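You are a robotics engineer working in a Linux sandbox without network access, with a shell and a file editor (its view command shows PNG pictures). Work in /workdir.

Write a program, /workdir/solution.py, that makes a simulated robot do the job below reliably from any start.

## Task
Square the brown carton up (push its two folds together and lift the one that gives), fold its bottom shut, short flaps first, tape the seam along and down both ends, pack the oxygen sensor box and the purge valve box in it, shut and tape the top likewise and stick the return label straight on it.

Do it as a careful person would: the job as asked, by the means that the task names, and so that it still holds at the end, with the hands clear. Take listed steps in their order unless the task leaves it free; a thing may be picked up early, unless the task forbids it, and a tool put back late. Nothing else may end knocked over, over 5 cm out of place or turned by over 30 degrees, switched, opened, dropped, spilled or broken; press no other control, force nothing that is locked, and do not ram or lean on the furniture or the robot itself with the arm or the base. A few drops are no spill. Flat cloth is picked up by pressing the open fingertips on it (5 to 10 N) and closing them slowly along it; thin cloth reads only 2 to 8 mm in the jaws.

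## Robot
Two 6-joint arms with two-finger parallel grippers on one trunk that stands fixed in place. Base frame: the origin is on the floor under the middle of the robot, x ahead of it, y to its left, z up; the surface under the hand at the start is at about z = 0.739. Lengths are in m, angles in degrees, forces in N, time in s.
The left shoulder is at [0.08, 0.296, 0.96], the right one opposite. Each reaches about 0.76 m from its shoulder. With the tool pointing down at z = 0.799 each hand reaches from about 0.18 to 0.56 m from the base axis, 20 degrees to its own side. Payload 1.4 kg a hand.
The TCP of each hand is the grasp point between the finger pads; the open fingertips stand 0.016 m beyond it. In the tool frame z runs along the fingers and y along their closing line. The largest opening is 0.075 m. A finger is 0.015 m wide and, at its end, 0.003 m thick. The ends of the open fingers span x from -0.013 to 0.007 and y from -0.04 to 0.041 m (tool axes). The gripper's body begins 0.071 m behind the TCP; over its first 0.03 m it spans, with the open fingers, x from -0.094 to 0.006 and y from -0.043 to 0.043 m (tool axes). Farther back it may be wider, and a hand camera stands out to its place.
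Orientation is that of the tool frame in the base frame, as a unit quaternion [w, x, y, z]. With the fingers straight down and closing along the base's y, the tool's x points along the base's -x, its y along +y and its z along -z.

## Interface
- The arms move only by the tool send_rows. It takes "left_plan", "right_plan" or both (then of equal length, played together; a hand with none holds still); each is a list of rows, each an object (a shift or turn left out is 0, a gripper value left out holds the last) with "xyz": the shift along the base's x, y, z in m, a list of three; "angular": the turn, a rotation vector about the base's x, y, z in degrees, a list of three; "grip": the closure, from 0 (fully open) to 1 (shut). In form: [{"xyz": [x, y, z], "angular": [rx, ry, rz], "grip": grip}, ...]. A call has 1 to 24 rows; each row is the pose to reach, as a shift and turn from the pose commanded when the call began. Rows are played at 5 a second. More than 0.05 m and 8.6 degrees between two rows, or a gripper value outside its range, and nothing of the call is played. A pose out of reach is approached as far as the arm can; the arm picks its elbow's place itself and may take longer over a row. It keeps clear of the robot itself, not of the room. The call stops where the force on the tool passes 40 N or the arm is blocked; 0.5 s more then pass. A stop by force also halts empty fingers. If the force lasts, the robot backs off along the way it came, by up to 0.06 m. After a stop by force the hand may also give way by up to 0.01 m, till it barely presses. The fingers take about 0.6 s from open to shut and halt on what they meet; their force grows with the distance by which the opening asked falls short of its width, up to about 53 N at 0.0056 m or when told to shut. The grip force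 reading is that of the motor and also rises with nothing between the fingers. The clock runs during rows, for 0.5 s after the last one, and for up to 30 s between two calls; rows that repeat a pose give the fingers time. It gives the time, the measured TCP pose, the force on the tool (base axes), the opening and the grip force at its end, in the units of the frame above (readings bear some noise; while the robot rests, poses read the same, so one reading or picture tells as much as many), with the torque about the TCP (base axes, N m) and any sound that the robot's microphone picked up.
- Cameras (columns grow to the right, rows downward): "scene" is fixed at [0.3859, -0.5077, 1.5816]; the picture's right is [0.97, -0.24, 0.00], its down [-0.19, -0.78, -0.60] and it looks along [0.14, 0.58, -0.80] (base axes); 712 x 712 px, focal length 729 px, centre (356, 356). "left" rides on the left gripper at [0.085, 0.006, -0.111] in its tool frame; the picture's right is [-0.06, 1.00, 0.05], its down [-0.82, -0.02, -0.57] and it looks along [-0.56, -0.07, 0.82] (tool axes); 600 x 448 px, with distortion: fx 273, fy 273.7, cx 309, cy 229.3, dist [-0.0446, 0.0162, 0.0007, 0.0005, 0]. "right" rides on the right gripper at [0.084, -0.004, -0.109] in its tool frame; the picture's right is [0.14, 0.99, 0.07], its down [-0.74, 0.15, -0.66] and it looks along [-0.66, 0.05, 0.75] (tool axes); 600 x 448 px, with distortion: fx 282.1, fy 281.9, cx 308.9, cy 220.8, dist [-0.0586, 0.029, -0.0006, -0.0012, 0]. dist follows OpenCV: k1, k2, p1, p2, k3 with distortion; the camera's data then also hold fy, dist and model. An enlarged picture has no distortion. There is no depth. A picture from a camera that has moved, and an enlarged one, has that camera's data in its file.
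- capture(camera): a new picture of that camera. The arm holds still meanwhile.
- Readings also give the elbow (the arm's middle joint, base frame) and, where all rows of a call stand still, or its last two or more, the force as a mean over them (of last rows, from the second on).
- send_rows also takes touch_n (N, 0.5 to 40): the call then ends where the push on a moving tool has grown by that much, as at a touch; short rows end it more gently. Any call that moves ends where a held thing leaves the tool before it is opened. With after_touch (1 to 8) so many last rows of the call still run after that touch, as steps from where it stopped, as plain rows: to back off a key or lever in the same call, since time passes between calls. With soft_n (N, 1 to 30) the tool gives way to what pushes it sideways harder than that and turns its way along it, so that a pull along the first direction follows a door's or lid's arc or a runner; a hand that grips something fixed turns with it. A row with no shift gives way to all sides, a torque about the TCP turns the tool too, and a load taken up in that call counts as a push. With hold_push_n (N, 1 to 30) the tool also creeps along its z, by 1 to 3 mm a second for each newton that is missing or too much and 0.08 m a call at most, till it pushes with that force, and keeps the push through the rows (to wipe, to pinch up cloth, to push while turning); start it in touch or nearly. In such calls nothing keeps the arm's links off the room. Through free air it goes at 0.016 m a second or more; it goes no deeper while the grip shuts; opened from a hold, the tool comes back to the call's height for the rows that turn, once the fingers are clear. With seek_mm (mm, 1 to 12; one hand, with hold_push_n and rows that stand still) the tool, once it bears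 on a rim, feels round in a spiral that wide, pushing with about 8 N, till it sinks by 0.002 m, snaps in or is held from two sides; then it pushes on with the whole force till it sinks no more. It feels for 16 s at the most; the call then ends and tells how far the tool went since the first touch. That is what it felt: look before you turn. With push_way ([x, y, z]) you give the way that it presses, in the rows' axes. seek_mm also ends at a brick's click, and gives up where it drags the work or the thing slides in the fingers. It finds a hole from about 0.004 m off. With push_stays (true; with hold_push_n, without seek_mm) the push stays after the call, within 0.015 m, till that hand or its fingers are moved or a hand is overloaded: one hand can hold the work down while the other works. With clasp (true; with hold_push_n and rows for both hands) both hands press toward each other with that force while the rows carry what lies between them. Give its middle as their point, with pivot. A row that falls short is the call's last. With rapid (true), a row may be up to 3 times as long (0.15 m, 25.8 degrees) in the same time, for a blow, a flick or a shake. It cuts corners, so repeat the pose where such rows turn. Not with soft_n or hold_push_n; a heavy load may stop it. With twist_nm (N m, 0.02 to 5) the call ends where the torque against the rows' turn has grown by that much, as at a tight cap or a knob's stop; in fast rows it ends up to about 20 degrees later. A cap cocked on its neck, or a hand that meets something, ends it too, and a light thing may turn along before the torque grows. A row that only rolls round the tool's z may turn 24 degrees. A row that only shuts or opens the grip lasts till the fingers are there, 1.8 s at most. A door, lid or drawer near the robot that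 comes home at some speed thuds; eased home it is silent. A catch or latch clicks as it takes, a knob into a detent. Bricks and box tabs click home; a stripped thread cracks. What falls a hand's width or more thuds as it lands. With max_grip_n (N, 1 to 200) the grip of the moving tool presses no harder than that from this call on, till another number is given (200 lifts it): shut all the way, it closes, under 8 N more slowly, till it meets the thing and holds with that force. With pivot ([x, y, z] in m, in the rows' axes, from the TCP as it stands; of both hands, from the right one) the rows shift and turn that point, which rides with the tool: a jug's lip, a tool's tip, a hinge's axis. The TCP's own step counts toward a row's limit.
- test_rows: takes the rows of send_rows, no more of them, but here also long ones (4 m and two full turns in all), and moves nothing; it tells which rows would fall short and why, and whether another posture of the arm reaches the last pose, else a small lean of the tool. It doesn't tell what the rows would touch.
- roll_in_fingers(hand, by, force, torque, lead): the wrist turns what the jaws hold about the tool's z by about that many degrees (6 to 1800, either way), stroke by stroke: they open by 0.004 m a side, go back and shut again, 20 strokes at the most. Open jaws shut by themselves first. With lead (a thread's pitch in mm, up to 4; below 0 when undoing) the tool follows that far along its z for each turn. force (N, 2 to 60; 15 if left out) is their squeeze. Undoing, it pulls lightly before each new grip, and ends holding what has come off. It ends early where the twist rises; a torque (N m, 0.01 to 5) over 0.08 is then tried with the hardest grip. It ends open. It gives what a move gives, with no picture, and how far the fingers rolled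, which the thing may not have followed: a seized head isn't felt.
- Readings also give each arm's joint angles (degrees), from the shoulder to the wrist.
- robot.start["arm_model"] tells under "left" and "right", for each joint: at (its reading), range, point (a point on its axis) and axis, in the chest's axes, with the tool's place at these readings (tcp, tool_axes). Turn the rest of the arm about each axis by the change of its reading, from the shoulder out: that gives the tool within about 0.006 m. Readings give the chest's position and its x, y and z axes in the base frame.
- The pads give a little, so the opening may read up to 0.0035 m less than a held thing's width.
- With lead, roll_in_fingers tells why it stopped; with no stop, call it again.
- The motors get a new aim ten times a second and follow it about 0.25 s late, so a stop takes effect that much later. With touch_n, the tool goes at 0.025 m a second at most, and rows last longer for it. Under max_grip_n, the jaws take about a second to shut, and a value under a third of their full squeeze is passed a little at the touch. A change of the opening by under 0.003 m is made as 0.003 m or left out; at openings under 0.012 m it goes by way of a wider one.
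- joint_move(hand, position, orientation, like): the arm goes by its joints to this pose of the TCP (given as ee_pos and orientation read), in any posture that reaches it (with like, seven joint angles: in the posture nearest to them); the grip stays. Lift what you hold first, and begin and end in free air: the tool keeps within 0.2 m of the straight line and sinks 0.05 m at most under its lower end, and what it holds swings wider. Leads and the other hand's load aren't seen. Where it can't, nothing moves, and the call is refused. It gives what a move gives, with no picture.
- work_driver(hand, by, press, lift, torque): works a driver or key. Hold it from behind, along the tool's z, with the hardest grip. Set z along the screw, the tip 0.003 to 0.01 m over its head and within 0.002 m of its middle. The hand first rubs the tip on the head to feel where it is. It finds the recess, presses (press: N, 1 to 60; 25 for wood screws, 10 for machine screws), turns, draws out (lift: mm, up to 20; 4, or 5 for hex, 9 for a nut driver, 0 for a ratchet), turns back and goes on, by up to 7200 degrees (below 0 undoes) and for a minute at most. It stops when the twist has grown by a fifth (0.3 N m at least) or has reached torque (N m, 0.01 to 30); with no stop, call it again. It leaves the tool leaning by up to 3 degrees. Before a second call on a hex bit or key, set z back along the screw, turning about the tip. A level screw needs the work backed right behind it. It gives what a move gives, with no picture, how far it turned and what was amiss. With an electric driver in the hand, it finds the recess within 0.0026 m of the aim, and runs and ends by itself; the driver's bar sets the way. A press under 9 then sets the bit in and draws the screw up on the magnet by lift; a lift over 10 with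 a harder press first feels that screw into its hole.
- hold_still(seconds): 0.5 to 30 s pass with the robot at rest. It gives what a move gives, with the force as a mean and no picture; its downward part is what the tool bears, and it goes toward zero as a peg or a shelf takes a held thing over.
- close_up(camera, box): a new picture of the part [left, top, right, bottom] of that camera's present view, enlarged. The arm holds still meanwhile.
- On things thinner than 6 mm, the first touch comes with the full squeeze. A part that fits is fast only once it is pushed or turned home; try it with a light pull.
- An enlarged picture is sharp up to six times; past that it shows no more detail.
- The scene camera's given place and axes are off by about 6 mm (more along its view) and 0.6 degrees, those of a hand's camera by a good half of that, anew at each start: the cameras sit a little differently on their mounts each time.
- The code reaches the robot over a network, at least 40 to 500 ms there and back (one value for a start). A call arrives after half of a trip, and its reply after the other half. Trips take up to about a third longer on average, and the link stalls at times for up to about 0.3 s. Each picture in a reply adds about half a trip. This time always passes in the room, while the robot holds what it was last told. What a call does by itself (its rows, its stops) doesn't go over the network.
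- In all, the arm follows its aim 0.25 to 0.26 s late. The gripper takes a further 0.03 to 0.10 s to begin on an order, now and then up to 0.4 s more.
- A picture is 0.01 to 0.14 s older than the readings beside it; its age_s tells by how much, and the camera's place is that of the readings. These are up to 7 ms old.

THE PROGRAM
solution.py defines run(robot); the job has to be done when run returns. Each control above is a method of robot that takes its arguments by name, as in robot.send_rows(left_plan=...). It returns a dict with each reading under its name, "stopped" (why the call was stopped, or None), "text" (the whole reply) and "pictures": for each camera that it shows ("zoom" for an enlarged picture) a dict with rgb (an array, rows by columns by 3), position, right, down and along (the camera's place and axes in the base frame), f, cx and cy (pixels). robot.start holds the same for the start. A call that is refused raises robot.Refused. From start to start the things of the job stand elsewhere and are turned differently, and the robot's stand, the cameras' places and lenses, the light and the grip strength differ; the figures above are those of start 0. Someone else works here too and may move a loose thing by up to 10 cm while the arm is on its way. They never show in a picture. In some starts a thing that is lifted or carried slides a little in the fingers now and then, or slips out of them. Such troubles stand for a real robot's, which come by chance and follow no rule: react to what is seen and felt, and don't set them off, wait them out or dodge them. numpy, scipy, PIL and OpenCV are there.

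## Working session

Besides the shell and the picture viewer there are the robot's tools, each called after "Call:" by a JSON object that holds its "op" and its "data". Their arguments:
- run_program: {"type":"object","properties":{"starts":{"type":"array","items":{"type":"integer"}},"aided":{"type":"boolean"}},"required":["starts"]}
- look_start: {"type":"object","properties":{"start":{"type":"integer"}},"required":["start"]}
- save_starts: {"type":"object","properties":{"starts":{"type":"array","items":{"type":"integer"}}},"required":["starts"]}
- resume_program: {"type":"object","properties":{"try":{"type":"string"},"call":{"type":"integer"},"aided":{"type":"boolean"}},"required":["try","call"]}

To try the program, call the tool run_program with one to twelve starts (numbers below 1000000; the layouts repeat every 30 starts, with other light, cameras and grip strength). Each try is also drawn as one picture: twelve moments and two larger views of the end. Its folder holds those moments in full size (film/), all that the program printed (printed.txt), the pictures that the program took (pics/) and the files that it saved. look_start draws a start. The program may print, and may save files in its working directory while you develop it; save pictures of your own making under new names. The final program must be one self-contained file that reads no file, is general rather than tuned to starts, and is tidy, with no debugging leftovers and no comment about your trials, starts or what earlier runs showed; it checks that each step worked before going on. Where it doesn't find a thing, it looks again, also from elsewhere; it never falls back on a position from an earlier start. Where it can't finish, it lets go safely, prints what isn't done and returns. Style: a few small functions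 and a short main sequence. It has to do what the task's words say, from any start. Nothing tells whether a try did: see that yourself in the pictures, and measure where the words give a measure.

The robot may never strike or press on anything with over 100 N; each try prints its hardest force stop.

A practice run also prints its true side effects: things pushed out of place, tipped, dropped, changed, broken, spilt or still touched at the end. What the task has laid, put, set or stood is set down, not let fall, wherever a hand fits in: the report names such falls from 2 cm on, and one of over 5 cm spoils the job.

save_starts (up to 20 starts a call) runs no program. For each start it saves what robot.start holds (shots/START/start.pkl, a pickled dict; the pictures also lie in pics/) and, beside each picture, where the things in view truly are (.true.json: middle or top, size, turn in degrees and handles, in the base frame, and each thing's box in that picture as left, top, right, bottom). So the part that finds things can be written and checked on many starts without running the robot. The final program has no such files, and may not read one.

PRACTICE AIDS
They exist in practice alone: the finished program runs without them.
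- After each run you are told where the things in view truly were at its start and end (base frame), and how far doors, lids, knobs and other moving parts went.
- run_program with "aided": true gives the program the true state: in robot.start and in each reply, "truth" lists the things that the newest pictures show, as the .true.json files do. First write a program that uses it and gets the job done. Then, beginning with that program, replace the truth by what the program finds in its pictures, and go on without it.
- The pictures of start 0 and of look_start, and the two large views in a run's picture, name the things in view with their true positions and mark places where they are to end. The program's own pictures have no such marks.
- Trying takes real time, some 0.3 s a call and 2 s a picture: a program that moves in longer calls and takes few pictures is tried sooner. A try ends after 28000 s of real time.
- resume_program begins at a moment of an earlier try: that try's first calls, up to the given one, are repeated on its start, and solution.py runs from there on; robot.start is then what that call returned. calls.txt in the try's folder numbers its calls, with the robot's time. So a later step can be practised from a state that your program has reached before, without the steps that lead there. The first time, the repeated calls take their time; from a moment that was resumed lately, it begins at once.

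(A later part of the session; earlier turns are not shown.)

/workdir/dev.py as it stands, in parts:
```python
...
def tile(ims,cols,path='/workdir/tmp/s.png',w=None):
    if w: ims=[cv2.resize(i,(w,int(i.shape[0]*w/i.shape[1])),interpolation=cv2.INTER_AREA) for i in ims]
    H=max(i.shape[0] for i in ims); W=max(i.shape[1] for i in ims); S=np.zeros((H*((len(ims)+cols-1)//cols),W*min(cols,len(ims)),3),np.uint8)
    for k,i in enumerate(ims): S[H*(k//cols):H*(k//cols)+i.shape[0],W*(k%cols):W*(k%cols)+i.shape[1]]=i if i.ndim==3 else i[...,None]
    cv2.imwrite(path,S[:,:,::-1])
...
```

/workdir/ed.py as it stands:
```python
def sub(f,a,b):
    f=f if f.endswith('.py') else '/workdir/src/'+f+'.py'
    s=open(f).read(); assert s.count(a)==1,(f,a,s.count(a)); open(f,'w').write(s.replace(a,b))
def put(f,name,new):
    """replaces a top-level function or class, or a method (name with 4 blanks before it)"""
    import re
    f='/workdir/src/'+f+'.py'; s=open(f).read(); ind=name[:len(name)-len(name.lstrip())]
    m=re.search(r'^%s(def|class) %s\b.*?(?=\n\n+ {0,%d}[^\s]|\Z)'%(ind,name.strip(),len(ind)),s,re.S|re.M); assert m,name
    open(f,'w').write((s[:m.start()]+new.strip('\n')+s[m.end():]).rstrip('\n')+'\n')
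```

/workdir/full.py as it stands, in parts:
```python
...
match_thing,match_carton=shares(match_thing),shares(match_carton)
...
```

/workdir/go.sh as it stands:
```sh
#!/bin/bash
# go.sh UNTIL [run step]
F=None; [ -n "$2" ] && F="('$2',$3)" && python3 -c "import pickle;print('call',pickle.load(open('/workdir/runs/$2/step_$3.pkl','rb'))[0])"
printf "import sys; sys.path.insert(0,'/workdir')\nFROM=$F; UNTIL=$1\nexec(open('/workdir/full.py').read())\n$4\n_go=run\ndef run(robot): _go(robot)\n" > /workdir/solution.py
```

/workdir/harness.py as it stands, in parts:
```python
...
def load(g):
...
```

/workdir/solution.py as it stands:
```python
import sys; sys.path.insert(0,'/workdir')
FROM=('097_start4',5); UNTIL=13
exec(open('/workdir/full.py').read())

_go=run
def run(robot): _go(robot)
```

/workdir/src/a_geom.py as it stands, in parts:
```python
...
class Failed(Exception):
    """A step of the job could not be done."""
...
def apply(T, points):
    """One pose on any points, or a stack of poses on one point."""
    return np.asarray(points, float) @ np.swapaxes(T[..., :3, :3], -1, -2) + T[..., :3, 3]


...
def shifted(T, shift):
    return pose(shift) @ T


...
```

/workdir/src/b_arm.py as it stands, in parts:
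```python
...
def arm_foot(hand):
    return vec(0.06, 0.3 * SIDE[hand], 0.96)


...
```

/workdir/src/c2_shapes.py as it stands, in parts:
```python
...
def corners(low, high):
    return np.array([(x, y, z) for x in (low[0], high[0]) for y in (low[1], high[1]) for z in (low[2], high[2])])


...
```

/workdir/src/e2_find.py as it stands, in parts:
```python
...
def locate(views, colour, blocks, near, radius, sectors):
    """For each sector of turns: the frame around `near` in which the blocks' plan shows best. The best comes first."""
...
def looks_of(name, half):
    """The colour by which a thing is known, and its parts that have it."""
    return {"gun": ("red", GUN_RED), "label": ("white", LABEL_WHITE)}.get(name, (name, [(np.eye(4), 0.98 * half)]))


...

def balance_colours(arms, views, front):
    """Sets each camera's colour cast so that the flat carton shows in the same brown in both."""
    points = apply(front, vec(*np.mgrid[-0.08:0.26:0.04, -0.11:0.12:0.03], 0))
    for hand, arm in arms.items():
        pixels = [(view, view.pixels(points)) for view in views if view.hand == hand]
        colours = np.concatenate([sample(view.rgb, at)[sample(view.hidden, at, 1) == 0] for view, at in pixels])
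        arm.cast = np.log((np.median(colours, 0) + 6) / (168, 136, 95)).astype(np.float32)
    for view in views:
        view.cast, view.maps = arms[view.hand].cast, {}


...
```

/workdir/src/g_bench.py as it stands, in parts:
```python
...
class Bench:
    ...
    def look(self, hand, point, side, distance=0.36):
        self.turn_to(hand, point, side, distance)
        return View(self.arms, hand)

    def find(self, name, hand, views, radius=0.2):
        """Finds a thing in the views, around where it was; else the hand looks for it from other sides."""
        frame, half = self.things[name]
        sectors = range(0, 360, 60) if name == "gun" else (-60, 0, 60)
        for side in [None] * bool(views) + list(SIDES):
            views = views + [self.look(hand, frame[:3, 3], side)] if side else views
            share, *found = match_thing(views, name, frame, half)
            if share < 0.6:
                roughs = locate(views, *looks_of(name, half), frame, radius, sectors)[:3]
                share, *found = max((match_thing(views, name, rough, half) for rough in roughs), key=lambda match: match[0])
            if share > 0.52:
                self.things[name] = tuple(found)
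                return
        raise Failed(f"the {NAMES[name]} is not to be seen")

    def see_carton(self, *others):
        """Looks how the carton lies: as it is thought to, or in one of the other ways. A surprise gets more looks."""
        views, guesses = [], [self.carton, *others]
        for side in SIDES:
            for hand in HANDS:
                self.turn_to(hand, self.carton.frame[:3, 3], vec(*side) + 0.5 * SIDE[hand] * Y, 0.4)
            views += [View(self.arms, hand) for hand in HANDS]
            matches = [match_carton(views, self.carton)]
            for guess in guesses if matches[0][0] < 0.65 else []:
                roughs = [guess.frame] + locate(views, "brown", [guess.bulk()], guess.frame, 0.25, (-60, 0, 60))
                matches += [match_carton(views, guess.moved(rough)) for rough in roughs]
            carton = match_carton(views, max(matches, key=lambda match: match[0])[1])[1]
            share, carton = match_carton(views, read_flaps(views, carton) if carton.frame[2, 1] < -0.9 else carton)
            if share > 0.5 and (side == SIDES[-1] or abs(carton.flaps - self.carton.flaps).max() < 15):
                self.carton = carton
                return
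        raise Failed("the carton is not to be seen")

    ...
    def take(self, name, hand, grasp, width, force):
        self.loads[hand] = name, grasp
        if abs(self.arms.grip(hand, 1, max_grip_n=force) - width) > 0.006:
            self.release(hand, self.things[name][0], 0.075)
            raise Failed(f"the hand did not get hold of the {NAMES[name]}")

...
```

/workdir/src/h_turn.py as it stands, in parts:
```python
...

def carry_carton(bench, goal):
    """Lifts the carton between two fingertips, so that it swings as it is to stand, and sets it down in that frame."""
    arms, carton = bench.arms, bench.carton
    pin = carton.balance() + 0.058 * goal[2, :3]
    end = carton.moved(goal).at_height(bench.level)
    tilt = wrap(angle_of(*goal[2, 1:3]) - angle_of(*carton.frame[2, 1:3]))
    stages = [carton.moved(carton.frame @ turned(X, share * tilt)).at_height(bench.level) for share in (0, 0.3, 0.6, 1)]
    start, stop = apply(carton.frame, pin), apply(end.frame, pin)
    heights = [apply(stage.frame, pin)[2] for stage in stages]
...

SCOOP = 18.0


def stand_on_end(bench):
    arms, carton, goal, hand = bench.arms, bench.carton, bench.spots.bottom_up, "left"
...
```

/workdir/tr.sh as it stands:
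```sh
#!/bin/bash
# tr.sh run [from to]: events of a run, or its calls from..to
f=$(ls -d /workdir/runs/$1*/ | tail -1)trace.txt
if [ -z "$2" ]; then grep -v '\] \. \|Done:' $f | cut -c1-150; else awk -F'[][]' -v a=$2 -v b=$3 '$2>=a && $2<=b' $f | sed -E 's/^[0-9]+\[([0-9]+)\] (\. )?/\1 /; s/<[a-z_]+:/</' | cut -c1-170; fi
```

```bash
cd /workdir && python3 - <<'E'
from ed import *
put('g_bench','    find','''    def find(self, name, hand, views, radius=0.2):
        """Finds a thing in the views, around where it was; else the hand looks for it from other sides."""
        frame, half = self.things[name]
        sectors = range(0, 360, 60) if name == "gun" else (-60, 0, 60)
        for side in [None] * bool(views) + list(SIDES):
            views = views + [self.look(hand, frame[:3, 3], side)] if side else views
            matches = [match_thing(views, name, frame, half)]
            fallen = [(shifted(frame, (self.level + size[2] - frame[2, 3]) * Z), size) for size in (half, half[[0, 2, 1]])]
            for near, size in [(frame, half)] + fallen * (name in BOXES):
                if best_of(matches)[0] < 0.6:
                    roughs = locate(views, *looks_of(name, size), near, radius, sectors)[:3]
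                    matches += [match_thing(views, name, rough, size) for rough in roughs]
            if best_of(matches)[0] > 0.52:
                self.things[name] = best_of(matches)[1:]
                return
        raise Failed(f"the {NAMES[name]} is not to be seen")
''')
sub('g_bench','max(matches, key=lambda match: match[0])[1]','best_of(matches)[1]')
sub('e2_find','def balance_colours','''def best_of(matches):
    return max(matches, key=lambda match: match[0])


def balance_colours''')
sub('g_bench','- width) > 0.006:','- width) > 0.3 * width:')
sub('h_turn','''SCOOP = 18.0


''','')
sub('h_turn','''def carry_carton(''','''SCOOP = 18.0


def carry_carton(''')
E
cat > build.sh <<'E'
#!/bin/bash
cd /workdir && python3 -c "
import glob
open('solution.py','w').write(''.join(open(f).read() for f in sorted(glob.glob('src/*.py'))))" && python3 -c "import solution" && wc -l solution.py
E
chmod +x build.sh; ./build.sh; timeout 500 python3 whole.py 13 0 2>&1 | tail -8 | cut -c1-200; ./go.sh 13
```

```text
1886 solution.py
             ~~~~~~~~~~^^^^^^^^^^^^^^^^^^^^^^^^^^
  File "/workdir/src/e_fit.py", line 86, in find_edges
    index, local, pixels, sideways, alone = outline(view, blocks, spacing)
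                                            ~~~~~~~^^^^^^^^^^^^^^^^^^^^^^^
  File "/workdir/src/e_fit.py", line 55, in outline
    eye = apply(inv(T), view.origin)
                        ^^^^^^^^^^^
AttributeError: 'NoneType' object has no attribute 'origin'
```

```bash
cd /workdir && cat whole.py | cut -c1-220
```

```text
"""dry run of the whole job on recorded layouts: whole.py first last layouts..."""
import os; os.environ['OMP_NUM_THREADS']=os.environ['OPENBLAS_NUM_THREADS']='1'
exec(open('/workdir/off.py').read())
import time
LAY=pickle.load(open('/workdir/cache/lay.pkl','rb')); OUT=[]
exec(open('/workdir/costs.py').read())
LIM={'way':0.9,'choose_spot':1,'free_place':1,'Fold':0.8,'plan_crease':1.5,'plan_box':1.5,'plan_rise':2,'carry':0.8,'plan_pinch':1,'slide':0.8,'plan_label':1,'hold_b':0.4,'':1}
def cost_note(what,hand,value):
    if value>=[l for k,l in LIM.items() if what.startswith(k)][0]: OUT.append(f"{what} {hand if isinstance(hand,str) or what=='plan_crease' else ''} {value:.1f}")
Bench.find=lambda *a:None
Bench.see_carton=lambda s,*a:[s.look(h,s.carton.frame[:3,3],vec(*SIDES[0])+0.5*SIDE[h]*Y,0.4) for h in HANDS]
View=lambda *a:None
def _take(s,name,hand,grasp,width,force): s.loads[hand]=name,grasp; s.arms.grip(hand,1-width/0.075)
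Bench.take=_take
def bench_of(s):
    C,things,E=LAY[s]; st=dev.start(s); R=FakeRobot(st); A=R.A=Arms(R)
    for h in HANDS: A[h].mount=inv(A[h].read)@camera_pose(st['pictures'][h])
    A.swing(dict(left=1,right=1),**{h:tool_pose(h,vec(*q)) for h,q in zip(HANDS,LOOKOUTS[-1])})
    B=Bench(A,C,E); B.things=dict(things)
    B.things['leaflet']=things['leaflet'][0]@turned(Y,-60)@pose((0.15,0,-0.02)),vec(0.15,0.22,0.02)
    B.things['feeder']=things['label'][0]@pose((0.026,0,-FEEDER[2])),FEEDER; B.spots=Spots(B); return B
if __name__=='__main__':
  for s in map(int,sys.argv[2:]):
    t0=time.time(); OUT.clear(); B=bench_of(s)
    for k,(name,step) in enumerate(STEPS[:int(sys.argv[1])]):
        OUT.append(f'#{k}')
        try: step(B)
        except Failed as e: OUT.append(f'FAILED {e}')
    print(s,'; '.join(OUT).replace('; #',' #').replace('  ',' '),'%.0fs %d calls'%(time.time()-t0,B.arms.robot.n),flush=True)
```

Call:
{"op": "run_program", "data": {"starts": [0,1,2,3,5,7], "aided": true}}

```text
start 0: the program ran to its end; ended at 1029 s after 438 calls; force stops 0; side effects: ship carton back top is still touched; picture: runs/101_start0/film.png
truly, at the start (base frame, m): brown carton middle [0.465, -0.003, 0.741], turned -92.0 degrees; oxygen sensor box middle [0.473, 0.309, 0.757], turned 55.0 degrees; brown carton inside top [0.42, -0.001, 0.827], turned -92.0 degrees; purge valve box middle [0.351, 0.18, 0.76], turned -25.0 degrees; return label middle [0.58, 0.249, 0.814], turned -88.0 degrees; brown carton front bottom flap middle [0.371, 0.001, 0.741], turned to 0.0 degrees (shut 90.0, open 0.0); brown carton left bottom flap middle [0.376, 0.036, 0.748], turned to 0.0 degrees (shut 90.0, open 0.0); brown carton back bottom flap middle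 [0.364, -0.168, 0.751], turned to 0.0 degrees (shut 90.0, open 0.0); brown carton right bottom flap middle [0.366, -0.204, 0.744], turned to -0.0 degrees (shut 90.0, open 0.0); brown carton left wall middle [0.466, 0.033, 0.748], turned to 2.0 degrees (shut 90.0, open 0.0); brown carton back wall middle [0.458, -0.172, 0.751], turned to 178.0 degrees (shut 90.0, open 0.0); brown carton right wall middle [0.456, -0.208, 0.744], turned to 2.0 degrees (shut 90.0, open 0.0); brown carton left top flap middle [0.556, 0.029, 0.748], turned to 0.0 degrees (shut 90.0, open 0.0); brown carton front top flap middle [0.558, -0.006, 0.741], turned to 0.0 degrees (shut 90.0, open 0.0); brown carton back top flap middle [0.551, -0.176, 0.751], turned to 0.0 degrees (shut 90.0, open 0.0); label feeder middle [0.606, 0.25, 0.776], turned -88.0 degrees
truly, at the end (base frame, m): brown carton middle [0.348, -0.186, 0.803], turned -90.0 degrees; oxygen sensor box middle [0.495, 0.29, 0.757], turned 71.0 degrees; purge valve box middle [0.429, -0.13, 0.76], turned -77.0 degrees; return label middle [0.58, 0.249, 0.814], turned -88.0 degrees; brown carton right top flap middle [0.246, -0.309, 0.874], turned to 1.1 degrees (shut 90.0, open 0.0); brown carton front top flap middle [0.329, -0.187, 0.895], turned to 1.2 degrees (shut 90.0, open 0.0); brown carton right wall middle [0.263, -0.309, 0.786], turned to 89.3 degrees (shut 90.0, open 0.0); brown carton back top flap middle [0.161, -0.189, 0.863], turned to 1.6 degrees (shut 90.0, open 0.0); brown carton right bottom flap middle [0.271, -0.265, 0.74], turned to 89.7 degrees (shut 90.0, open 0.0); brown carton back wall middle [0.177, -0.188, 0.77], turned to 90.7 degrees (shut 90.0, open 0.0); brown carton front bottom flap middle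 [0.315, -0.186, 0.745], turned to 89.9 degrees (shut 90.0, open 0.0); brown carton left top flap middle [0.245, -0.067, 0.876], turned to 1.4 degrees (shut 90.0, open 0.0); brown carton back bottom flap middle [0.229, -0.188, 0.728], turned to 89.7 degrees (shut 90.0, open 0.0); red tape gun middle [0.493, -0.601, 0.768], turned 27.0 degrees; label feeder middle [0.606, 0.25, 0.776], turned -88.0 degrees; brown carton left bottom flap middle [0.272, -0.108, 0.742], turned to 90.5 degrees (shut 90.0, open 0.0)
truly, parts that move: brown carton front bottom flap turns from 90 (shut) to 0 (open) degrees: 0 at the start, -2 to 90.5 on the way, 89.9 at the end; brown carton left bottom flap turns from 90 (shut) to 0 (open) degrees: 0 at the start, -0.5 to 158.7 on the way, 90.5 at the end; brown carton back bottom flap turns from 90 (shut) to 0 (open) degrees: 0 at the start, -7.9 to 90.5 on the way, 89.7 at the end; brown carton right bottom flap turns from 90 (shut) to 0 (open) degrees: -0 at the start, -1.2 to 153 on the way, 89.7 at the end; brown carton left wall turns from 90 (shut) to 0 (open) degrees: 2 at the start, 2 to 135 on the way, 89.3 at the end; brown carton back wall turns from 90 (shut) to 0 (open) degrees: 178 at the start, 45 to 178 on the way, 90.7 at the end; brown carton right wall turns from 90 (shut) to 0 (open) degrees: 2 at the start, 2 to 135 on the way, 89.3 at the end; brown carton left top flap turns from 90 (shut) to 0 (open) degrees: 0 at the start, -0.5 to 10.8 on the way, 1.4 at the end
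7[317] Trouble: the purge valve box is not to be seen
7[341] Trouble: the purge valve box is not to be seen
7[372] Trouble: out of reach
7[398] Trouble: the left hand does not reach that far
7[423] Trouble: out of reach
7[438] Stopped: a step went wrong five times. Not done: packing the purge val
calls 438 1206 s real

start 1: the program ran to its end; ended at 1228 s after 524 calls; force stops 0; side effects: none; picture: runs/101_start1/film.png
truly, at the start (base frame, m): brown carton middle [0.448, -0.204, 0.736], turned -108.0 degrees; oxygen sensor box middle [0.381, 0.157, 0.751], turned 94.0 degrees; brown carton inside top [0.405, -0.19, 0.822], turned -108.0 degrees; purge valve box middle [0.447, 0.035, 0.754], turned 77.0 degrees; return label middle [0.584, 0.048, 0.809], turned -129.0 degrees; brown carton front bottom flap middle [0.359, -0.175, 0.736], turned to 0.0 degrees (shut 90.0, open 0.0); brown carton left bottom flap middle [0.373, -0.143, 0.742], turned to 0.0 degrees (shut 90.0, open 0.0); brown carton back bottom flap middle [0.307, -0.337, 0.745], turned to 0.0 degrees (shut 90.0, open 0.0); brown carton left wall middle [0.459, -0.17, 0.742], turned to 2.0 degrees (shut 90.0, open 0.0); brown carton back wall middle [0.397, -0.365, 0.745], turned to 178.0 degrees (shut 90.0, open 0.0); brown carton front top flap middle [0.537, -0.232, 0.736], turned to 0.0 degrees (shut 90.0, open 0.0); brown carton left top flap middle [0.544, -0.197, 0.742], turned to 0.0 degrees (shut 90.0, open 0.0); brown carton back top flap middle [0.486, -0.394, 0.745], turned to 0.0 degrees (shut 90.0, open 0.0); leaflet middle [0.689, -0.309, 0.866], turned -103.0 degrees; red tape gun middle [0.388, -0.58, 0.763], turned 33.0 degrees; label feeder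 middle [0.604, 0.032, 0.771], turned -129.0 degrees
truly, at the end (base frame, m): brown carton middle [0.481, 0.044, 0.786], turned -63.0 degrees; oxygen sensor box middle [0.401, 0.003, 0.799], turned 27.0 degrees; brown carton inside top [0.403, 0.005, 0.742], turned -63.0 degrees; purge valve box middle [0.404, 0.004, 0.761], turned -64.0 degrees; return label middle [0.587, 0.049, 0.809], turned -127.0 degrees; brown carton left top flap middle [0.35, 0.11, 0.876], turned to 2.1 degrees (shut 90.0, open 0.0); brown carton right top flap middle [0.459, -0.105, 0.876], turned to 1.1 degrees (shut 90.0, open 0.0); red tape gun middle [0.383, -0.619, 0.763], turned 16.0 degrees; brown carton left wall middle [0.349, 0.112, 0.786], turned to 88.5 degrees (shut 90.0, open 0.0); brown carton back top flap middle [0.328, -0.038, 0.88], turned to 1.1 degrees (shut 90.0, open 0.0); brown carton right wall middle [0.459, -0.106, 0.786], turned to 88.5 degrees (shut 90.0, open 0.0); brown carton front top flap middle [0.477, 0.042, 0.88], turned to 5.4 degrees (shut 90.0, open 0.0); leaflet middle [0.697, -0.312, 0.866], turned -103.0 degrees; brown carton back wall middle [0.327, -0.038, 0.786], turned to 91.5 degrees (shut 90.0, open 0.0); brown carton left bottom flap middle [0.37, 0.074, 0.739], turned to 89.9 degrees (shut 90.0, open 0.0)
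truly, parts that move: brown carton front bottom flap turns from 90 (shut) to 0 (open) degrees: 0 at the start, -2.4 to 90.5 on the way, 90.2 at the end; brown carton left bottom flap turns from 90 (shut) to 0 (open) degrees: 0 at the start, 0 to 160.1 on the way, 89.9 at the end; brown carton back bottom flap turns from 90 (shut) to 0 (open) degrees: 0 at the start, -4 to 90.4 on the way, 90.2 at the end; brown carton left wall turns from 90 (shut) to 0 (open) degrees: 2 at the start, 2 to 135 on the way, 88.5 at the end; brown carton back wall turns from 90 (shut) to 0 (open) degrees: 178 at the start, 45 to 178 on the way, 91.5 at the end; brown carton front top flap turns from 90 (shut) to 0 (open) degrees: 0 at the start, -1.6 to 16.1 on the way, 5.4 at the end; brown carton left top flap turns from 90 (shut) to 0 (open) degrees: 0 at the start, -0.7 to 4.6 on the way, 2.1 at the end; brown carton back top flap turns from 90 (shut) to 0 (open) degrees: 0 at the start, -1.2 to 3.7 on the way, 1.1 at the end
/workdir/harness.py:87: UserWarning: Optimal rotation is not uniquely or poorly defined for the given sets of vectors.
  a,b=np.array(a),np.array(b); Rm=g['Rotation'].align_vectors(b-b.mean(0),a-a.mean(0))[0].as_matrix()
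9[455] Trouble: out of reach
9[471] Trouble: the right hand does not reach that far
9[486] Trouble: the right hand does not reach that far
9[501] Trouble: the right hand does not reach that far
9[516] Trouble: the right hand does not reach that far
9[524] Stopped: a step went wrong five times. Not done: folding the top's sho
calls 524 1325 s real

start 2: the program ran to its end; ended at 1912 s after 880 calls; force stops 0; side effects: none; picture: runs/101_start2/film.png
truly, at the start (base frame, m): oxygen sensor box middle [0.313, 0.187, 0.749], turned -132.0 degrees; brown carton inside top [0.392, -0.187, 0.819], turned -49.0 degrees; purge valve box middle [0.474, 0.08, 0.752], turned 61.0 degrees; return label middle [0.586, 0.07, 0.806], turned -68.0 degrees; brown carton left bottom flap middle [0.335, -0.19, 0.739], turned to 0.0 degrees (shut 90.0, open 0.0); brown carton front bottom flap middle [0.355, -0.219, 0.732], turned to 0.0 degrees (shut 90.0, open 0.0); brown carton left wall middle [0.403, -0.131, 0.739], turned to 2.0 degrees (shut 90.0, open 0.0); brown carton left top flap middle [0.471, -0.072, 0.739], turned to 0.0 degrees (shut 90.0, open 0.0); brown carton front top flap middle [0.497, -0.096, 0.732], turned to 0.0 degrees (shut 90.0, open 0.0); brown carton back bottom flap middle [0.466, -0.348, 0.742], turned to 0.0 degrees (shut 90.0, open 0.0); brown carton back wall middle [0.537, -0.286, 0.742], turned to 178.0 degrees (shut 90.0, open 0.0); brown carton right bottom flap middle [0.491, -0.372, 0.735], turned to -0.0 degrees (shut 90.0, open 0.0); brown carton back top flap middle [0.608, -0.225, 0.742], turned to 0.0 degrees (shut 90.0, open 0.0)
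truly, at the end (base frame, m): brown carton middle [0.487, 0.028, 0.783], turned -62.0 degrees; return label middle [0.586, 0.07, 0.806], turned -68.0 degrees; brown carton left wall middle [0.354, 0.095, 0.783], turned to 88.9 degrees (shut 90.0, open 0.0); brown carton left top flap middle [0.375, 0.057, 0.826], turned to 94.6 degrees (shut 90.0, open 0.0); brown carton right top flap middle [0.446, -0.084, 0.826], turned to 94.6 degrees (shut 90.0, open 0.0); brown carton right wall middle [0.467, -0.121, 0.783], turned to 88.9 degrees (shut 90.0, open 0.0); red tape gun middle [0.453, -0.631, 0.759], turned 23.0 degrees; brown carton back top flap middle [0.373, -0.035, 0.833], turned to 90.2 degrees (shut 90.0, open 0.0); brown carton back wall middle [0.334, -0.055, 0.783], turned to 91.1 degrees (shut 90.0, open 0.0)
truly, parts that move: brown carton left bottom flap turns from 90 (shut) to 0 (open) degrees: 0 at the start, -0.7 to 159 on the way, 89.7 at the end; brown carton front bottom flap turns from 90 (shut) to 0 (open) degrees: 0 at the start, 0 to 90.5 on the way, 90 at the end; brown carton left wall turns from 90 (shut) to 0 (open) degrees: 2 at the start, 2 to 135 on the way, 88.9 at the end; brown carton left top flap turns from 90 (shut) to 0 (open) degrees: 0 at the start, -1.5 to 158.2 on the way, 94.6 at the end; brown carton front top flap turns from 90 (shut) to 0 (open) degrees: 0 at the start, -4.1 to 90.5 on the way, 90.5 at the end; brown carton back bottom flap turns from 90 (shut) to 0 (open) degrees: 0 at the start, -4.5 to 90.4 on the way, 90 at the end; brown carton back wall turns from 90 (shut) to 0 (open) degrees: 178 at the start, 45 to 178 on the way, 91.1 at the end; brown carton right bottom flap turns from 90 (shut) to 0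 (open) degrees: -0 at the start, -0.1 to 156.1 on the way, 89.7 at the end
/workdir/harness.py:87: UserWarning: Optimal rotation is not uniquely or poorly defined for the given sets of vectors.
  a,b=np.array(a),np.array(b); Rm=g['Rotation'].align_vectors(b-b.mean(0),a-a.mean(0))[0].as_matrix()
7[317] Trouble: out of reach
11[603] Trouble: the label is not straight on the carton
11[664] Trouble: the label is not straight on the carton
11[731] Trouble: the return label is not to be seen
11[798] Trouble: the return label is not to be seen
11[871] Trouble: the return label is not to be seen
11[880] Stopped: a step went wrong five times. Not done: sticking the label on
calls 880 1891 s real

start 3: the program ran to its end; ended at 672 s after 216 calls; force stops 0; side effects: ship sensor on the floor; ship valve on the floor; picture: runs/101_start3/film.png
truly, at the start (base frame, m): brown carton middle [0.403, -0.101, 0.739], turned -103.0 degrees; oxygen sensor box middle [0.353, 0.163, 0.755], turned -123.0 degrees; brown carton inside top [0.359, -0.091, 0.826], turned -103.0 degrees; purge valve box middle [0.474, 0.072, 0.758], turned -15.0 degrees; return label middle [0.609, -0.046, 0.812], turned -111.0 degrees; brown carton back bottom flap middle [0.274, -0.246, 0.749], turned to 0.0 degrees (shut 90.0, open 0.0); brown carton back wall middle [0.365, -0.266, 0.749], turned to 178.0 degrees (shut 90.0, open 0.0); brown carton front bottom flap middle [0.311, -0.08, 0.739], turned to 0.0 degrees (shut 90.0, open 0.0); brown carton left bottom flap middle [0.323, -0.046, 0.746], turned to 0.0 degrees (shut 90.0, open 0.0); brown carton right wall middle [0.357, -0.301, 0.742], turned to 2.0 degrees (shut 90.0, open 0.0); brown carton left wall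 middle [0.41, -0.066, 0.746], turned to 2.0 degrees (shut 90.0, open 0.0); brown carton back top flap middle [0.457, -0.287, 0.749], turned to 0.0 degrees (shut 90.0, open 0.0); brown carton front top flap middle [0.494, -0.121, 0.739], turned to 0.0 degrees (shut 90.0, open 0.0); brown carton left top flap middle [0.498, -0.086, 0.746], turned to 0.0 degrees (shut 90.0, open 0.0)
truly, at the end (base frame, m): return label middle [0.609, -0.046, 0.812], turned -111.0 degrees; red tape gun middle [0.369, -0.656, 0.766], turned 21.0 degrees
truly, parts that move: brown carton back bottom flap turns from 90 (shut) to 0 (open) degrees: 0 at the start, 0 to 0.2 on the way, 0.2 at the end; brown carton back wall turns from 90 (shut) to 0 (open) degrees: 178 at the start, 178 to 178 on the way, 178 at the end; brown carton front bottom flap turns from 90 (shut) to 0 (open) degrees: 0 at the start, 0 to 0.1 on the way, 0.1 at the end; brown carton left bottom flap turns from 90 (shut) to 0 (open) degrees: 0 at the start, 0 to 0.1 on the way, 0.1 at the end; brown carton right wall turns from 90 (shut) to 0 (open) degrees: 2 at the start, 2 to 2 on the way, 2 at the end; brown carton left wall turns from 90 (shut) to 0 (open) degrees: 2 at the start, 2 to 2 on the way, 2 at the end; brown carton back top flap turns from 90 (shut) to 0 (open) degrees: 0 at the start, 0 to 0.4 on the way, 0.4 at the end; brown carton front top flap turns from 90 (shut) to 0 (open) degrees: 0 at the start, 0 to 0 on the way, 0 at the end
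/workdir/harness.py:87: RuntimeWarning: Mean of empty slice.
  a,b=np.array(a),np.array(b); Rm=g['Rotation'].align_vectors(b-b.mean(0),a-a.mean(0))[0].as_matrix()
  ret = ret.dtype.type(ret / rcount)
2[121] Trouble: the carton is not to be seen
2[145] Trouble: the carton is not to be seen
2[166] Trouble: the carton is not to be seen
2[187] Trouble: the carton is not to be seen
2[208] Trouble: the carton is not to be seen
2[216] Stopped: a step went wrong five times. Not done: squaring the carton u
calls 216 688 s real

start 5: the program ran to its end; ended at 1416 s after 659 calls; force stops 0; side effects: ship gun is still touched; picture: runs/101_start5/film.png
truly, at the start (base frame, m): brown carton middle [0.525, -0.103, 0.734], turned -85.0 degrees; oxygen sensor box middle [0.386, 0.105, 0.75], turned 95.0 degrees; brown carton inside top [0.481, -0.106, 0.821], turned -85.0 degrees; purge valve box middle [0.492, 0.252, 0.753], turned 134.0 degrees; return label middle [0.642, 0.203, 0.807], turned -101.0 degrees; brown carton left bottom flap middle [0.433, -0.075, 0.741], turned to 0.0 degrees (shut 90.0, open 0.0); brown carton front bottom flap middle [0.432, -0.111, 0.734], turned to 0.0 degrees (shut 90.0, open 0.0); brown carton back bottom flap middle [0.447, -0.28, 0.744], turned to 0.0 degrees (shut 90.0, open 0.0); brown carton left wall middle [0.522, -0.068, 0.741], turned to 2.0 degrees (shut 90.0, open 0.0); brown carton right bottom flap middle [0.454, -0.315, 0.737], turned to -0.0 degrees (shut 90.0, open 0.0); brown carton back wall middle [0.54, -0.272, 0.744], turned to 178.0 degrees (shut 90.0, open 0.0); brown carton right wall middle [0.543, -0.307, 0.737], turned to 2.0 degrees (shut 90.0, open 0.0); brown carton left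 top flap middle [0.612, -0.06, 0.741], turned to 0.0 degrees (shut 90.0, open 0.0); brown carton front top flap middle [0.619, -0.094, 0.734], turned to 0.0 degrees (shut 90.0, open 0.0); label feeder middle [0.668, 0.198, 0.77], turned -101.0 degrees; brown carton back top flap middle [0.634, -0.263, 0.744], turned to 0.0 degrees (shut 90.0, open 0.0)
truly, at the end (base frame, m): brown carton middle [0.518, 0.178, 0.785], turned -47.0 degrees; return label middle [0.642, 0.203, 0.807], turned -101.0 degrees; red tape gun middle [0.503, -0.61, 0.835], turned 25.0 degrees; brown carton left top flap middle [0.402, 0.177, 0.829], turned to 93.9 degrees (shut 90.0, open 0.0); brown carton left wall middle [0.373, 0.208, 0.785], turned to 89.1 degrees (shut 90.0, open 0.0); brown carton front top flap middle [0.486, 0.149, 0.835], turned to 90.4 degrees (shut 90.0, open 0.0); brown carton back top flap middle [0.424, 0.088, 0.835], turned to 90.4 degrees (shut 90.0, open 0.0); brown carton back wall middle [0.392, 0.059, 0.785], turned to 90.9 degrees (shut 90.0, open 0.0); brown carton right top flap middle [0.508, 0.06, 0.829], turned to 93.4 degrees (shut 90.0, open 0.0); brown carton right wall middle [0.538, 0.029, 0.785], turned to 89.1 degrees (shut 90.0, open 0.0); label feeder middle [0.668, 0.198, 0.77], turned -101.0 degrees
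truly, parts that move: brown carton left bottom flap turns from 90 (shut) to 0 (open) degrees: 0 at the start, -0.1 to 161.1 on the way, 89.7 at the end; brown carton front bottom flap turns from 90 (shut) to 0 (open) degrees: 0 at the start, -2.2 to 90.6 on the way, 90 at the end; brown carton back bottom flap turns from 90 (shut) to 0 (open) degrees: 0 at the start, -5 to 90.6 on the way, 90 at the end; brown carton left wall turns from 90 (shut) to 0 (open) degrees: 2 at the start, 2 to 135 on the way, 89.1 at the end; brown carton right bottom flap turns from 90 (shut) to 0 (open) degrees: -0 at the start, -0 to 156.4 on the way, 89.7 at the end; brown carton back wall turns from 90 (shut) to 0 (open) degrees: 178 at the start, 45 to 178 on the way, 90.9 at the end; brown carton right wall turns from 90 (shut) to 0 (open) degrees: 2 at the start, 2 to 135 on the way, 89.1 at the end; brown carton left top flap turns from 90 (shut) to 0 (open) degrees: 0 at the start, 0 to 156.7 on the way, 93.9 at the end
/workdir/harness.py:87: UserWarning: Optimal rotation is not uniquely or poorly defined for the given sets of vectors.
  a,b=np.array(a),np.array(b); Rm=g['Rotation'].align_vectors(b-b.mean(0),a-a.mean(0))[0].as_matrix()
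10[466] Trouble: out of reach
10[526] Trouble: out of reach
10[534] Trouble: out of reach
10[591] Trouble: out of reach
10[651] Trouble: out of reach
10[659] Stopped: out of reach. Not done: shutting and taping the top, sticking
calls 659 1728 s real

start 7: the program ran to its end; ended at 34 s after 24 calls; force stops 0; side effects: none; picture: runs/101_start7/film.png
truly, at the start (base frame, m): brown carton middle [0.489, -0.193, 0.751], turned -66.0 degrees; oxygen sensor box middle [0.453, 0.028, 0.768], turned 77.0 degrees; brown carton inside top [0.448, -0.212, 0.838], turned -66.0 degrees; purge valve box middle [0.466, 0.194, 0.771], turned -139.0 degrees; return label middle [0.629, 0.07, 0.825], turned -112.0 degrees; brown carton left bottom flap middle [0.392, -0.198, 0.758], turned to 0.0 degrees (shut 90.0, open 0.0); brown carton front bottom flap middle [0.403, -0.232, 0.751], turned to 0.0 degrees (shut 90.0, open 0.0); brown carton left wall middle [0.474, -0.161, 0.758], turned to 2.0 degrees (shut 90.0, open 0.0); brown carton left top flap middle [0.556, -0.124, 0.758], turned to 0.0 degrees (shut 90.0, open 0.0); brown carton back bottom flap middle [0.473, -0.387, 0.761], turned to 0.0 degrees (shut 90.0, open 0.0); brown carton front top flap middle [0.574, -0.155, 0.751], turned to 0.0 degrees (shut 90.0, open 0.0); brown carton back wall middle [0.558, -0.348, 0.761], turned to 178.0 degrees (shut 90.0, open 0.0); brown carton right bottom flap middle [0.491, -0.417, 0.754], turned to -0.0 degrees (shut 90.0, open 0.0); brown carton back top flap middle [0.644, -0.31, 0.761], turned to 0.0 degrees (shut 90.0, open 0.0); label feeder middle [0.653, 0.06, 0.787], turned -112.0 degrees
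truly, at the end (base frame, m): brown carton middle [0.489, -0.193, 0.751], turned -66.0 degrees; oxygen sensor box middle [0.453, 0.028, 0.768], turned 77.0 degrees; brown carton inside top [0.448, -0.212, 0.838], turned -66.0 degrees; purge valve box middle [0.466, 0.194, 0.771], turned -139.0 degrees; return label middle [0.629, 0.07, 0.825], turned -112.0 degrees; brown carton front bottom flap middle [0.403, -0.232, 0.751], turned to 0.0 degrees (shut 90.0, open 0.0); brown carton left bottom flap middle [0.392, -0.198, 0.758], turned to 0.0 degrees (shut 90.0, open 0.0); brown carton back bottom flap middle [0.473, -0.387, 0.761], turned to 0.0 degrees (shut 90.0, open 0.0); brown carton right bottom flap middle [0.491, -0.417, 0.754], turned to -0.0 degrees (shut 90.0, open 0.0); brown carton left wall middle [0.474, -0.161, 0.758], turned to 2.0 degrees (shut 90.0, open 0.0); brown carton back wall middle [0.558, -0.348, 0.761], turned to 178.0 degrees (shut 90.0, open 0.0); brown carton left top flap middle [0.556, -0.124, 0.758], turned to 0.0 degrees (shut 90.0, open 0.0); brown carton front top flap middle [0.574, -0.155, 0.751], turned to 0.0 degrees (shut 90.0, open 0.0); brown carton back top flap middle [0.644, -0.31, 0.761], turned to 0.0 degrees (shut 90.0, open 0.0); red tape gun middle [0.591, -0.555, 0.778], turned -14.0 degrees
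truly, parts that move: brown carton left bottom flap turns from 90 (shut) to 0 (open) degrees: 0 at the start, 0 to 0 on the way, 0 at the end; brown carton front bottom flap turns from 90 (shut) to 0 (open) degrees: 0 at the start, 0 to 0 on the way, 0 at the end; brown carton left wall turns from 90 (shut) to 0 (open) degrees: 2 at the start, 2 to 2 on the way, 2 at the end; brown carton left top flap turns from 90 (shut) to 0 (open) degrees: 0 at the start, 0 to 0 on the way, 0 at the end; brown carton back bottom flap turns from 90 (shut) to 0 (open) degrees: 0 at the start, 0 to 0 on the way, 0 at the end; brown carton front top flap turns from 90 (shut) to 0 (open) degrees: 0 at the start, 0 to 0 on the way, 0 at the end; brown carton back wall turns from 90 (shut) to 0 (open) degrees: 178 at the start, 178 to 178 on the way, 178 at the end; brown carton right bottom flap turns from 90 (shut) to 0 (open) degrees: -0 at the start, -0 to -0 on the way, -0 at the end
^^^^^^^^^^^^^^^
  File "/workdir/src/e2_find.py", line 34, in locate
    found = sorted((max(best_place(turn) for turn in range(sector - 25, sector + 35, 5)) for sector in sectors), reverse=True)
ValueError: The truth value of an array with more than one element is ambiguous. Use a.any() or a.all()

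calls 24 39 s real
```

```bash
cd /workdir && ./tr.sh 101_start3 | head -40; ./tr.sh 101_start3 25 70 | cut -d'|' -f1,2 | sed -E 's/ off .*\|/ |/' | cut -c1-130
```

```text
0[24] calibrated [-1.  3. -1.] [ 0.   0.  -0.2]
0[24] found green 0.87 green off 0 1 1, -0 tilt 0
0[24] found blue 0.93 blue off -1 -1 2, -1 tilt 0
0[24] found label 0.94 label off -1 0 -1, 0 tilt 0
0[24] found gun 0.75 gun off 3 -2 -1, 0 tilt 0
0[24] cost choose_spot [-1.75  1.7  -0.87] 8.32
0[24] STEP setting the boxes aside
0[24] cost free_place [ 0.37  0.16 79.54] 10.59
0[26] found blue 0.88 blue off -1 -1 1, -1 tilt 0
0[36] cost free_place [  0.43   0.11 -34.65] 10.63
0[38] found green 0.78 green off -1 1 2, -0 tilt 0
1[47] STEP laying the tape gun ready
1[49] found gun 0.73 gun off 11 0 -4, 0 tilt 0
2[57] STEP squaring the carton up
2[62] seen 0.93 off 0 0 0, 0 0 0 op 2 fl 0 0 0 0 / 2 fl 0 0 0 0
2[62] cost slide_carton left 2/4 spare 32 fing-things 1 0.78
2[62] cost slide_carton right 3/4 spare 21 body-table 3 body-things -9 fing-arm -12 6.70
2[76] seen 0.97 off -1 0 1, 0 0 0 op 2 fl 0 0 0 0 / 2 fl 0 0 0 0
2[76] cost slide_carton left 1/4 spare 38 fing-things -7 5.00
2[91] seen 0.98 off -1 1 1, 0 0 0 op 2 fl 0 0 0 0 / 2 fl 0 0 0 0
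2[121] ! Trouble: the carton is not to be seen
2[145] ! Trouble: the carton is not to be seen
2[166] ! Trouble: the carton is not to be seen
2[187] ! Trouble: the carton is not to be seen
2[208] ! Trouble: the carton is not to be seen
2[216] ! Stopped: a step went wrong five times. Not done: squaring the carton up, standing it on its end, folding the bottom's short flaps, shutting a
25 go:125<192 | 2 -1 2 F -1 0 1 ; 0 0 0 F 0 1 -1 
26 found blue 0.88 blue off -1 -1 1, -1 tilt 0
27 reach_for:196<54 | -1 0 1 F -2 0 2 ; 0 0 0 F -1 2 -1 
28 take:202<54 | -2 0 -1 F 0 0 0 ; 0 0 0 F 0 1 -2 blue off -3 -3 2, 1 tilt 0 
29 move_box:57<73 | 2 0 0 F -2 0 -3 ; 0 0 0 F -2 1 -1 blue off -3 -1 2, 1 tilt 0 
30 go:125<59 | -74 49 -5 F -2 1 0 ; 0 0 0 F -1 0 -1 blue off 1 0 3, 1 tilt 5 
31 go:125<59 | 1 0 1 F -3 3 -1 ; 0 0 0 F 0 1 0 blue off 1 1 1, 0 tilt 2 
32 move_box:60<73 | 1 -1 1 F -2 1 0 ; 0 0 0 F -1 1 -1 blue off 1 2 1, 0 tilt 1 
33 move_box:61<73 | 0 0 1 F -1 1 1 ; 0 0 0 F -1 0 -1 blue off 1 3 2, 0 tilt 1 
34 release:210<62 | 0 -1 -1 F 0 0 0 ; 0 0 0 F -1 0 -1 
35 release:211<62 | 0 -1 -1 F 0 0 0 ; 0 0 0 F -1 0 -1 
36 move_box:63<73 | -1 1 -1 F 1 0 -2 ; 0 0 0 F -1 1 -1 
36 cost free_place [  0.43   0.11 -34.65] 10.63
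37 go:125<192 | -1 -1 0 F 2 -2 0 ; 0 0 0 F -1 1 -1 
38 found green 0.78 green off -1 1 2, -0 tilt 0
39 reach_for:196<54 | -1 0 0 F 0 0 2 ; 0 0 0 F -1 0 -1 
40 take:202<54 | 0 1 0 F 2 -1 -1 ; 0 0 0 F -1 0 -1 green off -1 1 2, -0 tilt 0 
41 move_box:57<73 | 2 1 2 F 0 0 -3 ; 0 0 0 F -1 0 0 green off 0 1 3, 0 tilt 1 
42 go:125<59 | 3 -2 2 F 1 -1 -1 ; 0 0 0 F 0 2 -2 green off 0 1 3, -1 tilt 1 
43 move_box:60<73 | 1 0 0 F 2 -1 -1 ; 0 0 0 F 0 1 -1 green off 0 1 3, -1 tilt 0 
44 move_box:61<73 | 0 -1 1 F 0 0 1 ; 0 0 0 F -1 1 0 green off -1 1 4, -1 tilt 0 
45 release:210<62 | -1 0 -3 F 0 0 1 ; 0 0 0 F 0 1 -1 
46 release:211<62 | -1 0 -3 F 0 0 0 ; 0 0 0 F -1 0 1 
47 move_box:63<73 | 0 0 1 F -4 1 1 ; 0 0 0 F -1 0 -1 
47 ! Done: setting the boxes aside
47 STEP laying the tape gun ready
48 go:125<192 | 0 0 1 F -3 1 1 ; -2 4 -2 F 2 -1 0 
49 found gun 0.73 gun off 11 0 -4, 0 tilt 0
50 reach_for:196<55 | 0 0 1 F -2 1 1 ; 1 1 2 F 1 0 2 
51 take:202<57 | 0 0 1 F -3 0 0 ; 1 0 2 F 0 2 2 gun off 10 0 -7, 0 tilt 0 
52 take_gun:59<74 | 0 0 1 F -2 0 0 ; 2 -2 6 F -1 0 -5 gun off 10 0 -7, 0 tilt 0 
53 go:125<64 | 0 0 1 F -2 1 0 ; -1 -2 1 F -2 4 -4 gun off 11 0 -6, 0 tilt 1 
54 put_gun:68<75 | 0 0 1 F -3 0 0 ; 0 -3 7 F 0 0 -1 gun off 11 -1 -6, -0 tilt 0 
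55 release:210<69 | 0 0 1 F -3 1 0 ; 0 -3 6 F 0 2 5 
56 release:211<69 | 0 0 1 F -3 1 0 ; 0 -2 6 F 0 0 1 
57 put_gun:70<75 | 0 0 1 F -3 0 0 ; 1 -1 2 F -3 1 -2 
57 ! Done: laying the tape gun ready
57 STEP squaring the carton up
58 go:125<147 | 0 0 4 F 0 4 -1 ; 1 -1 2 F -1 2 -1 
59 go:125<147 | 0 1 4 F 1 1 -2 ; 1 -6 -2 F 2 -2 -1 
60 go:125<147 | 0 1 4 F 0 2 -1 ; 0 0 0 F -1 0 0 
62 seen 0.93 off 0 0 0, 0 0 0 op 2 fl 0 0 0 0 / 2 fl 0 0 0 0
62 cost slide_carton left 2/4 spare 32 fing-things 1 0.78
62 cost slide_carton right 3/4 spare 21 body-table 3 body-things -9 fing-arm -12 6.70
63 go:125<17 | 0 0 3 F 0 -2 -1 ; 0 0 0 F 1 -2 0 
64 go:125<17 | 0 0 2 F -1 0 0 ; 0 1 1 F -3 1 1 
65 slide_carton:18<79 | 1 1 2 F -4 5 2 ; -1 1 3 F 1 1 2 
66 slide_carton:19<79 | 1 1 2 F 0 1 6 ; -1 1 4 F -1 0 8 
67 slide_carton:20<79 | -1 -17 -2 F 2 -4 4 ; -1 -5 5 F -5 -2 8 
68 slide_carton:24<79 | -4 -9 -7 F -1 0 -1 ; -1 -4 5 F -3 -3 6 
69 slide_carton:24<79 | -11 1 -10 F -4 2 3 ; -2 -2 5 F -4 0 6 
70 slide_carton:25<79 | -2 0 -2 F -3 2 1 ; -1 0 6 F 7 1 1 
```

View /workdir/runs/101_start3/film.png

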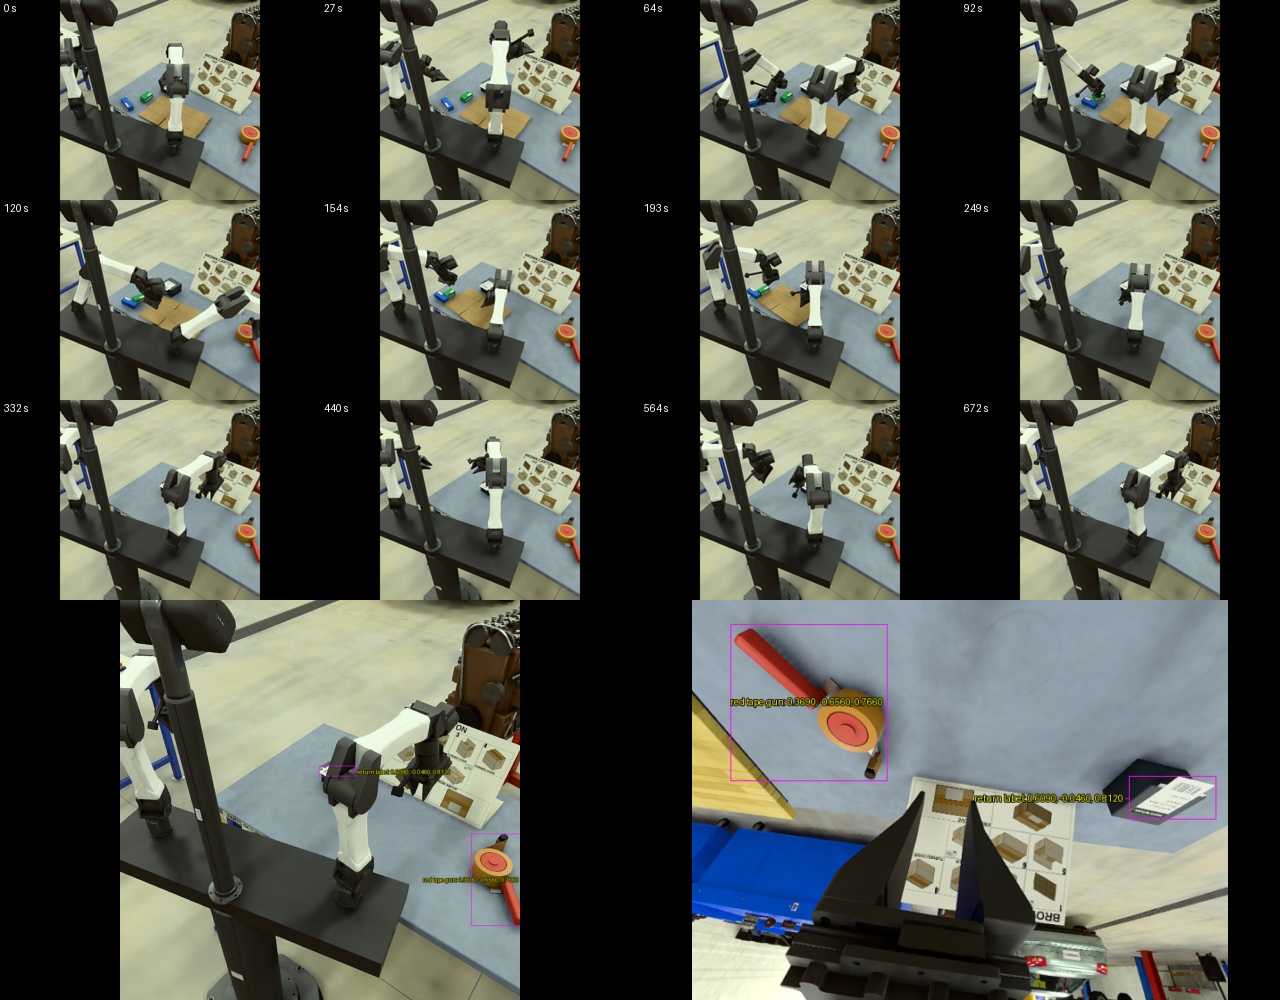

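```bash
cd /workdir && ./tr.sh 101_start3 92 106 | cut -c1-130; cat > plan.py <<'E'
"""plan.py run step ...: plan views of the bench"""
exec(open('/workdir/off.py').read())
def draw(d,tag=''):
    im=np.full((420,640,3),255,np.uint8)
    def px(p): p=np.asarray(p); return np.stack([(0.6-p[...,1])*420,(1.0-p[...,0])*420],-1).astype(np.int32)
    def box(T,h,c): cv2.polylines(im,[cv2.convexHull(px(apply(T,corners(-h,h))))],True,c,1)
    for E in d['edges']: cv2.polylines(im,[px(apply(E,[(0,-2,0),(0,2,0)]))],False,(120,120,120),1)
    for k,(T,h) in d['things'].items(): box(T,h,dict(green=(0,160,0),blue=(0,0,255),gun=(255,0,0)).get(k,(0,0,0)))
    box(*TRUNK[0],(0,0,0))
    for b,c in zip(d['spots']['room'][-5:],((200,200,200),(200,120,0),(255,0,255),(0,200,200),(120,0,200))): box(*b,c)
    for h in HANDS: cv2.circle(im,tuple(px(arm_foot(h))),4,(0,0,0),-1)
    cv2.putText(im,tag,(5,20),0,0.7,(0,0,0),2); return im
if __name__=='__main__':
    dev.tile([draw(pickle.load(open(f'/workdir/runs/{r}/step_{k}.pkl','rb'))[1],r) for r,k in zip(sys.argv[1::2],sys.argv[2::2])],3,'/workdir/tmp/v.png')
E
python3 plan.py 101_start0 2 101_start1 2 101_start2 2 101_start3 2 100_start4 7 101_start5 2
```

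```text
92 go:125<54 off -1 1 1, 0 0 0 op 2 fl 0 0 0 0 | -2 -1 0 F 0 0 1 ; 0 0 -1 F 2 0 0 
93 raise_walls:55<80 off -1 1 1, 0 0 0 op 2 fl 0 0 0 0 | 0 -2 1 F -2 1 1 ; 0 0 -1 F 3 0 0 
94 raise_walls:56<80 off 0 0 1, 0 0 0 op 2 fl 0 0 0 0 | -2 0 -1 F -3 2 1 ; 0 0 -1 F 2 0 1 
95 raise_walls:57<80 off 0 0 1, 0 0 0 op 2 fl 0 0 0 0 | -4 -1 -5 F -2 1 8 ; 0 0 -1 F 2 0 -1 
96 raise_walls:58<80 off 0 0 1, 0 0 0 op 2 fl 0 0 0 0 | -6 0 -7 F 1 0 5 ; 0 0 -1 F 2 0 -1 
97 go:125<59 off 0 0 1, 0 0 0 op 2 fl 0 0 0 0 | -6 0 -7 F 2 1 6 ; -1 0 0 F 0 0 2 
98 raise_walls:61<80 off 0 0 1, 0 0 0 op 2 fl 0 0 0 0 | -6 0 -7 F 3 0 5 ; -5 -1 -1 F -1 -3 6 
99 raise_walls:62<80 off 2 6 1, 0 0 0 op 2 fl 0 0 0 0 | -6 0 -7 F 0 0 6 ; 1 3 1 F -2 -2 1 
100 raise_walls:64<80 off 4 9 6, -2 0 0 op 2 fl 0 0 0 0 | -6 0 -7 F 1 0 7 ; 5 4 4 F 1 0 -3 
101 raise_walls:64<80 off 16 49 59, -16 5 0 op 2 fl 0 0 0 0 | -6 0 -7 F 0 1 6 ; 2 6 4 F 0 -1 -2 thud
102 raise_walls:66<80 off 75 347 -216, -79 27 6 op 2 fl 0 0 0 0 | -6 0 -7 F 0 0 7 ; -1 0 -1 F -4 -5 0 thud
103 raise_walls:67<80  | -6 0 -7 F 1 1 7 ; -1 0 -1 F -2 -3 2 thud, thud
104 raise_walls:68<80  | -6 0 -7 F 0 0 6 ; 1 2 2 F 1 1 1 
105 raise_walls:71<80  | 0 0 -1 F -1 0 -4 ; 1 2 2 F 1 0 1 
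106 raise_walls:72<80  | 0 -1 1 F 2 -1 -1 ; -1 0 -1 F 0 0 0 
```

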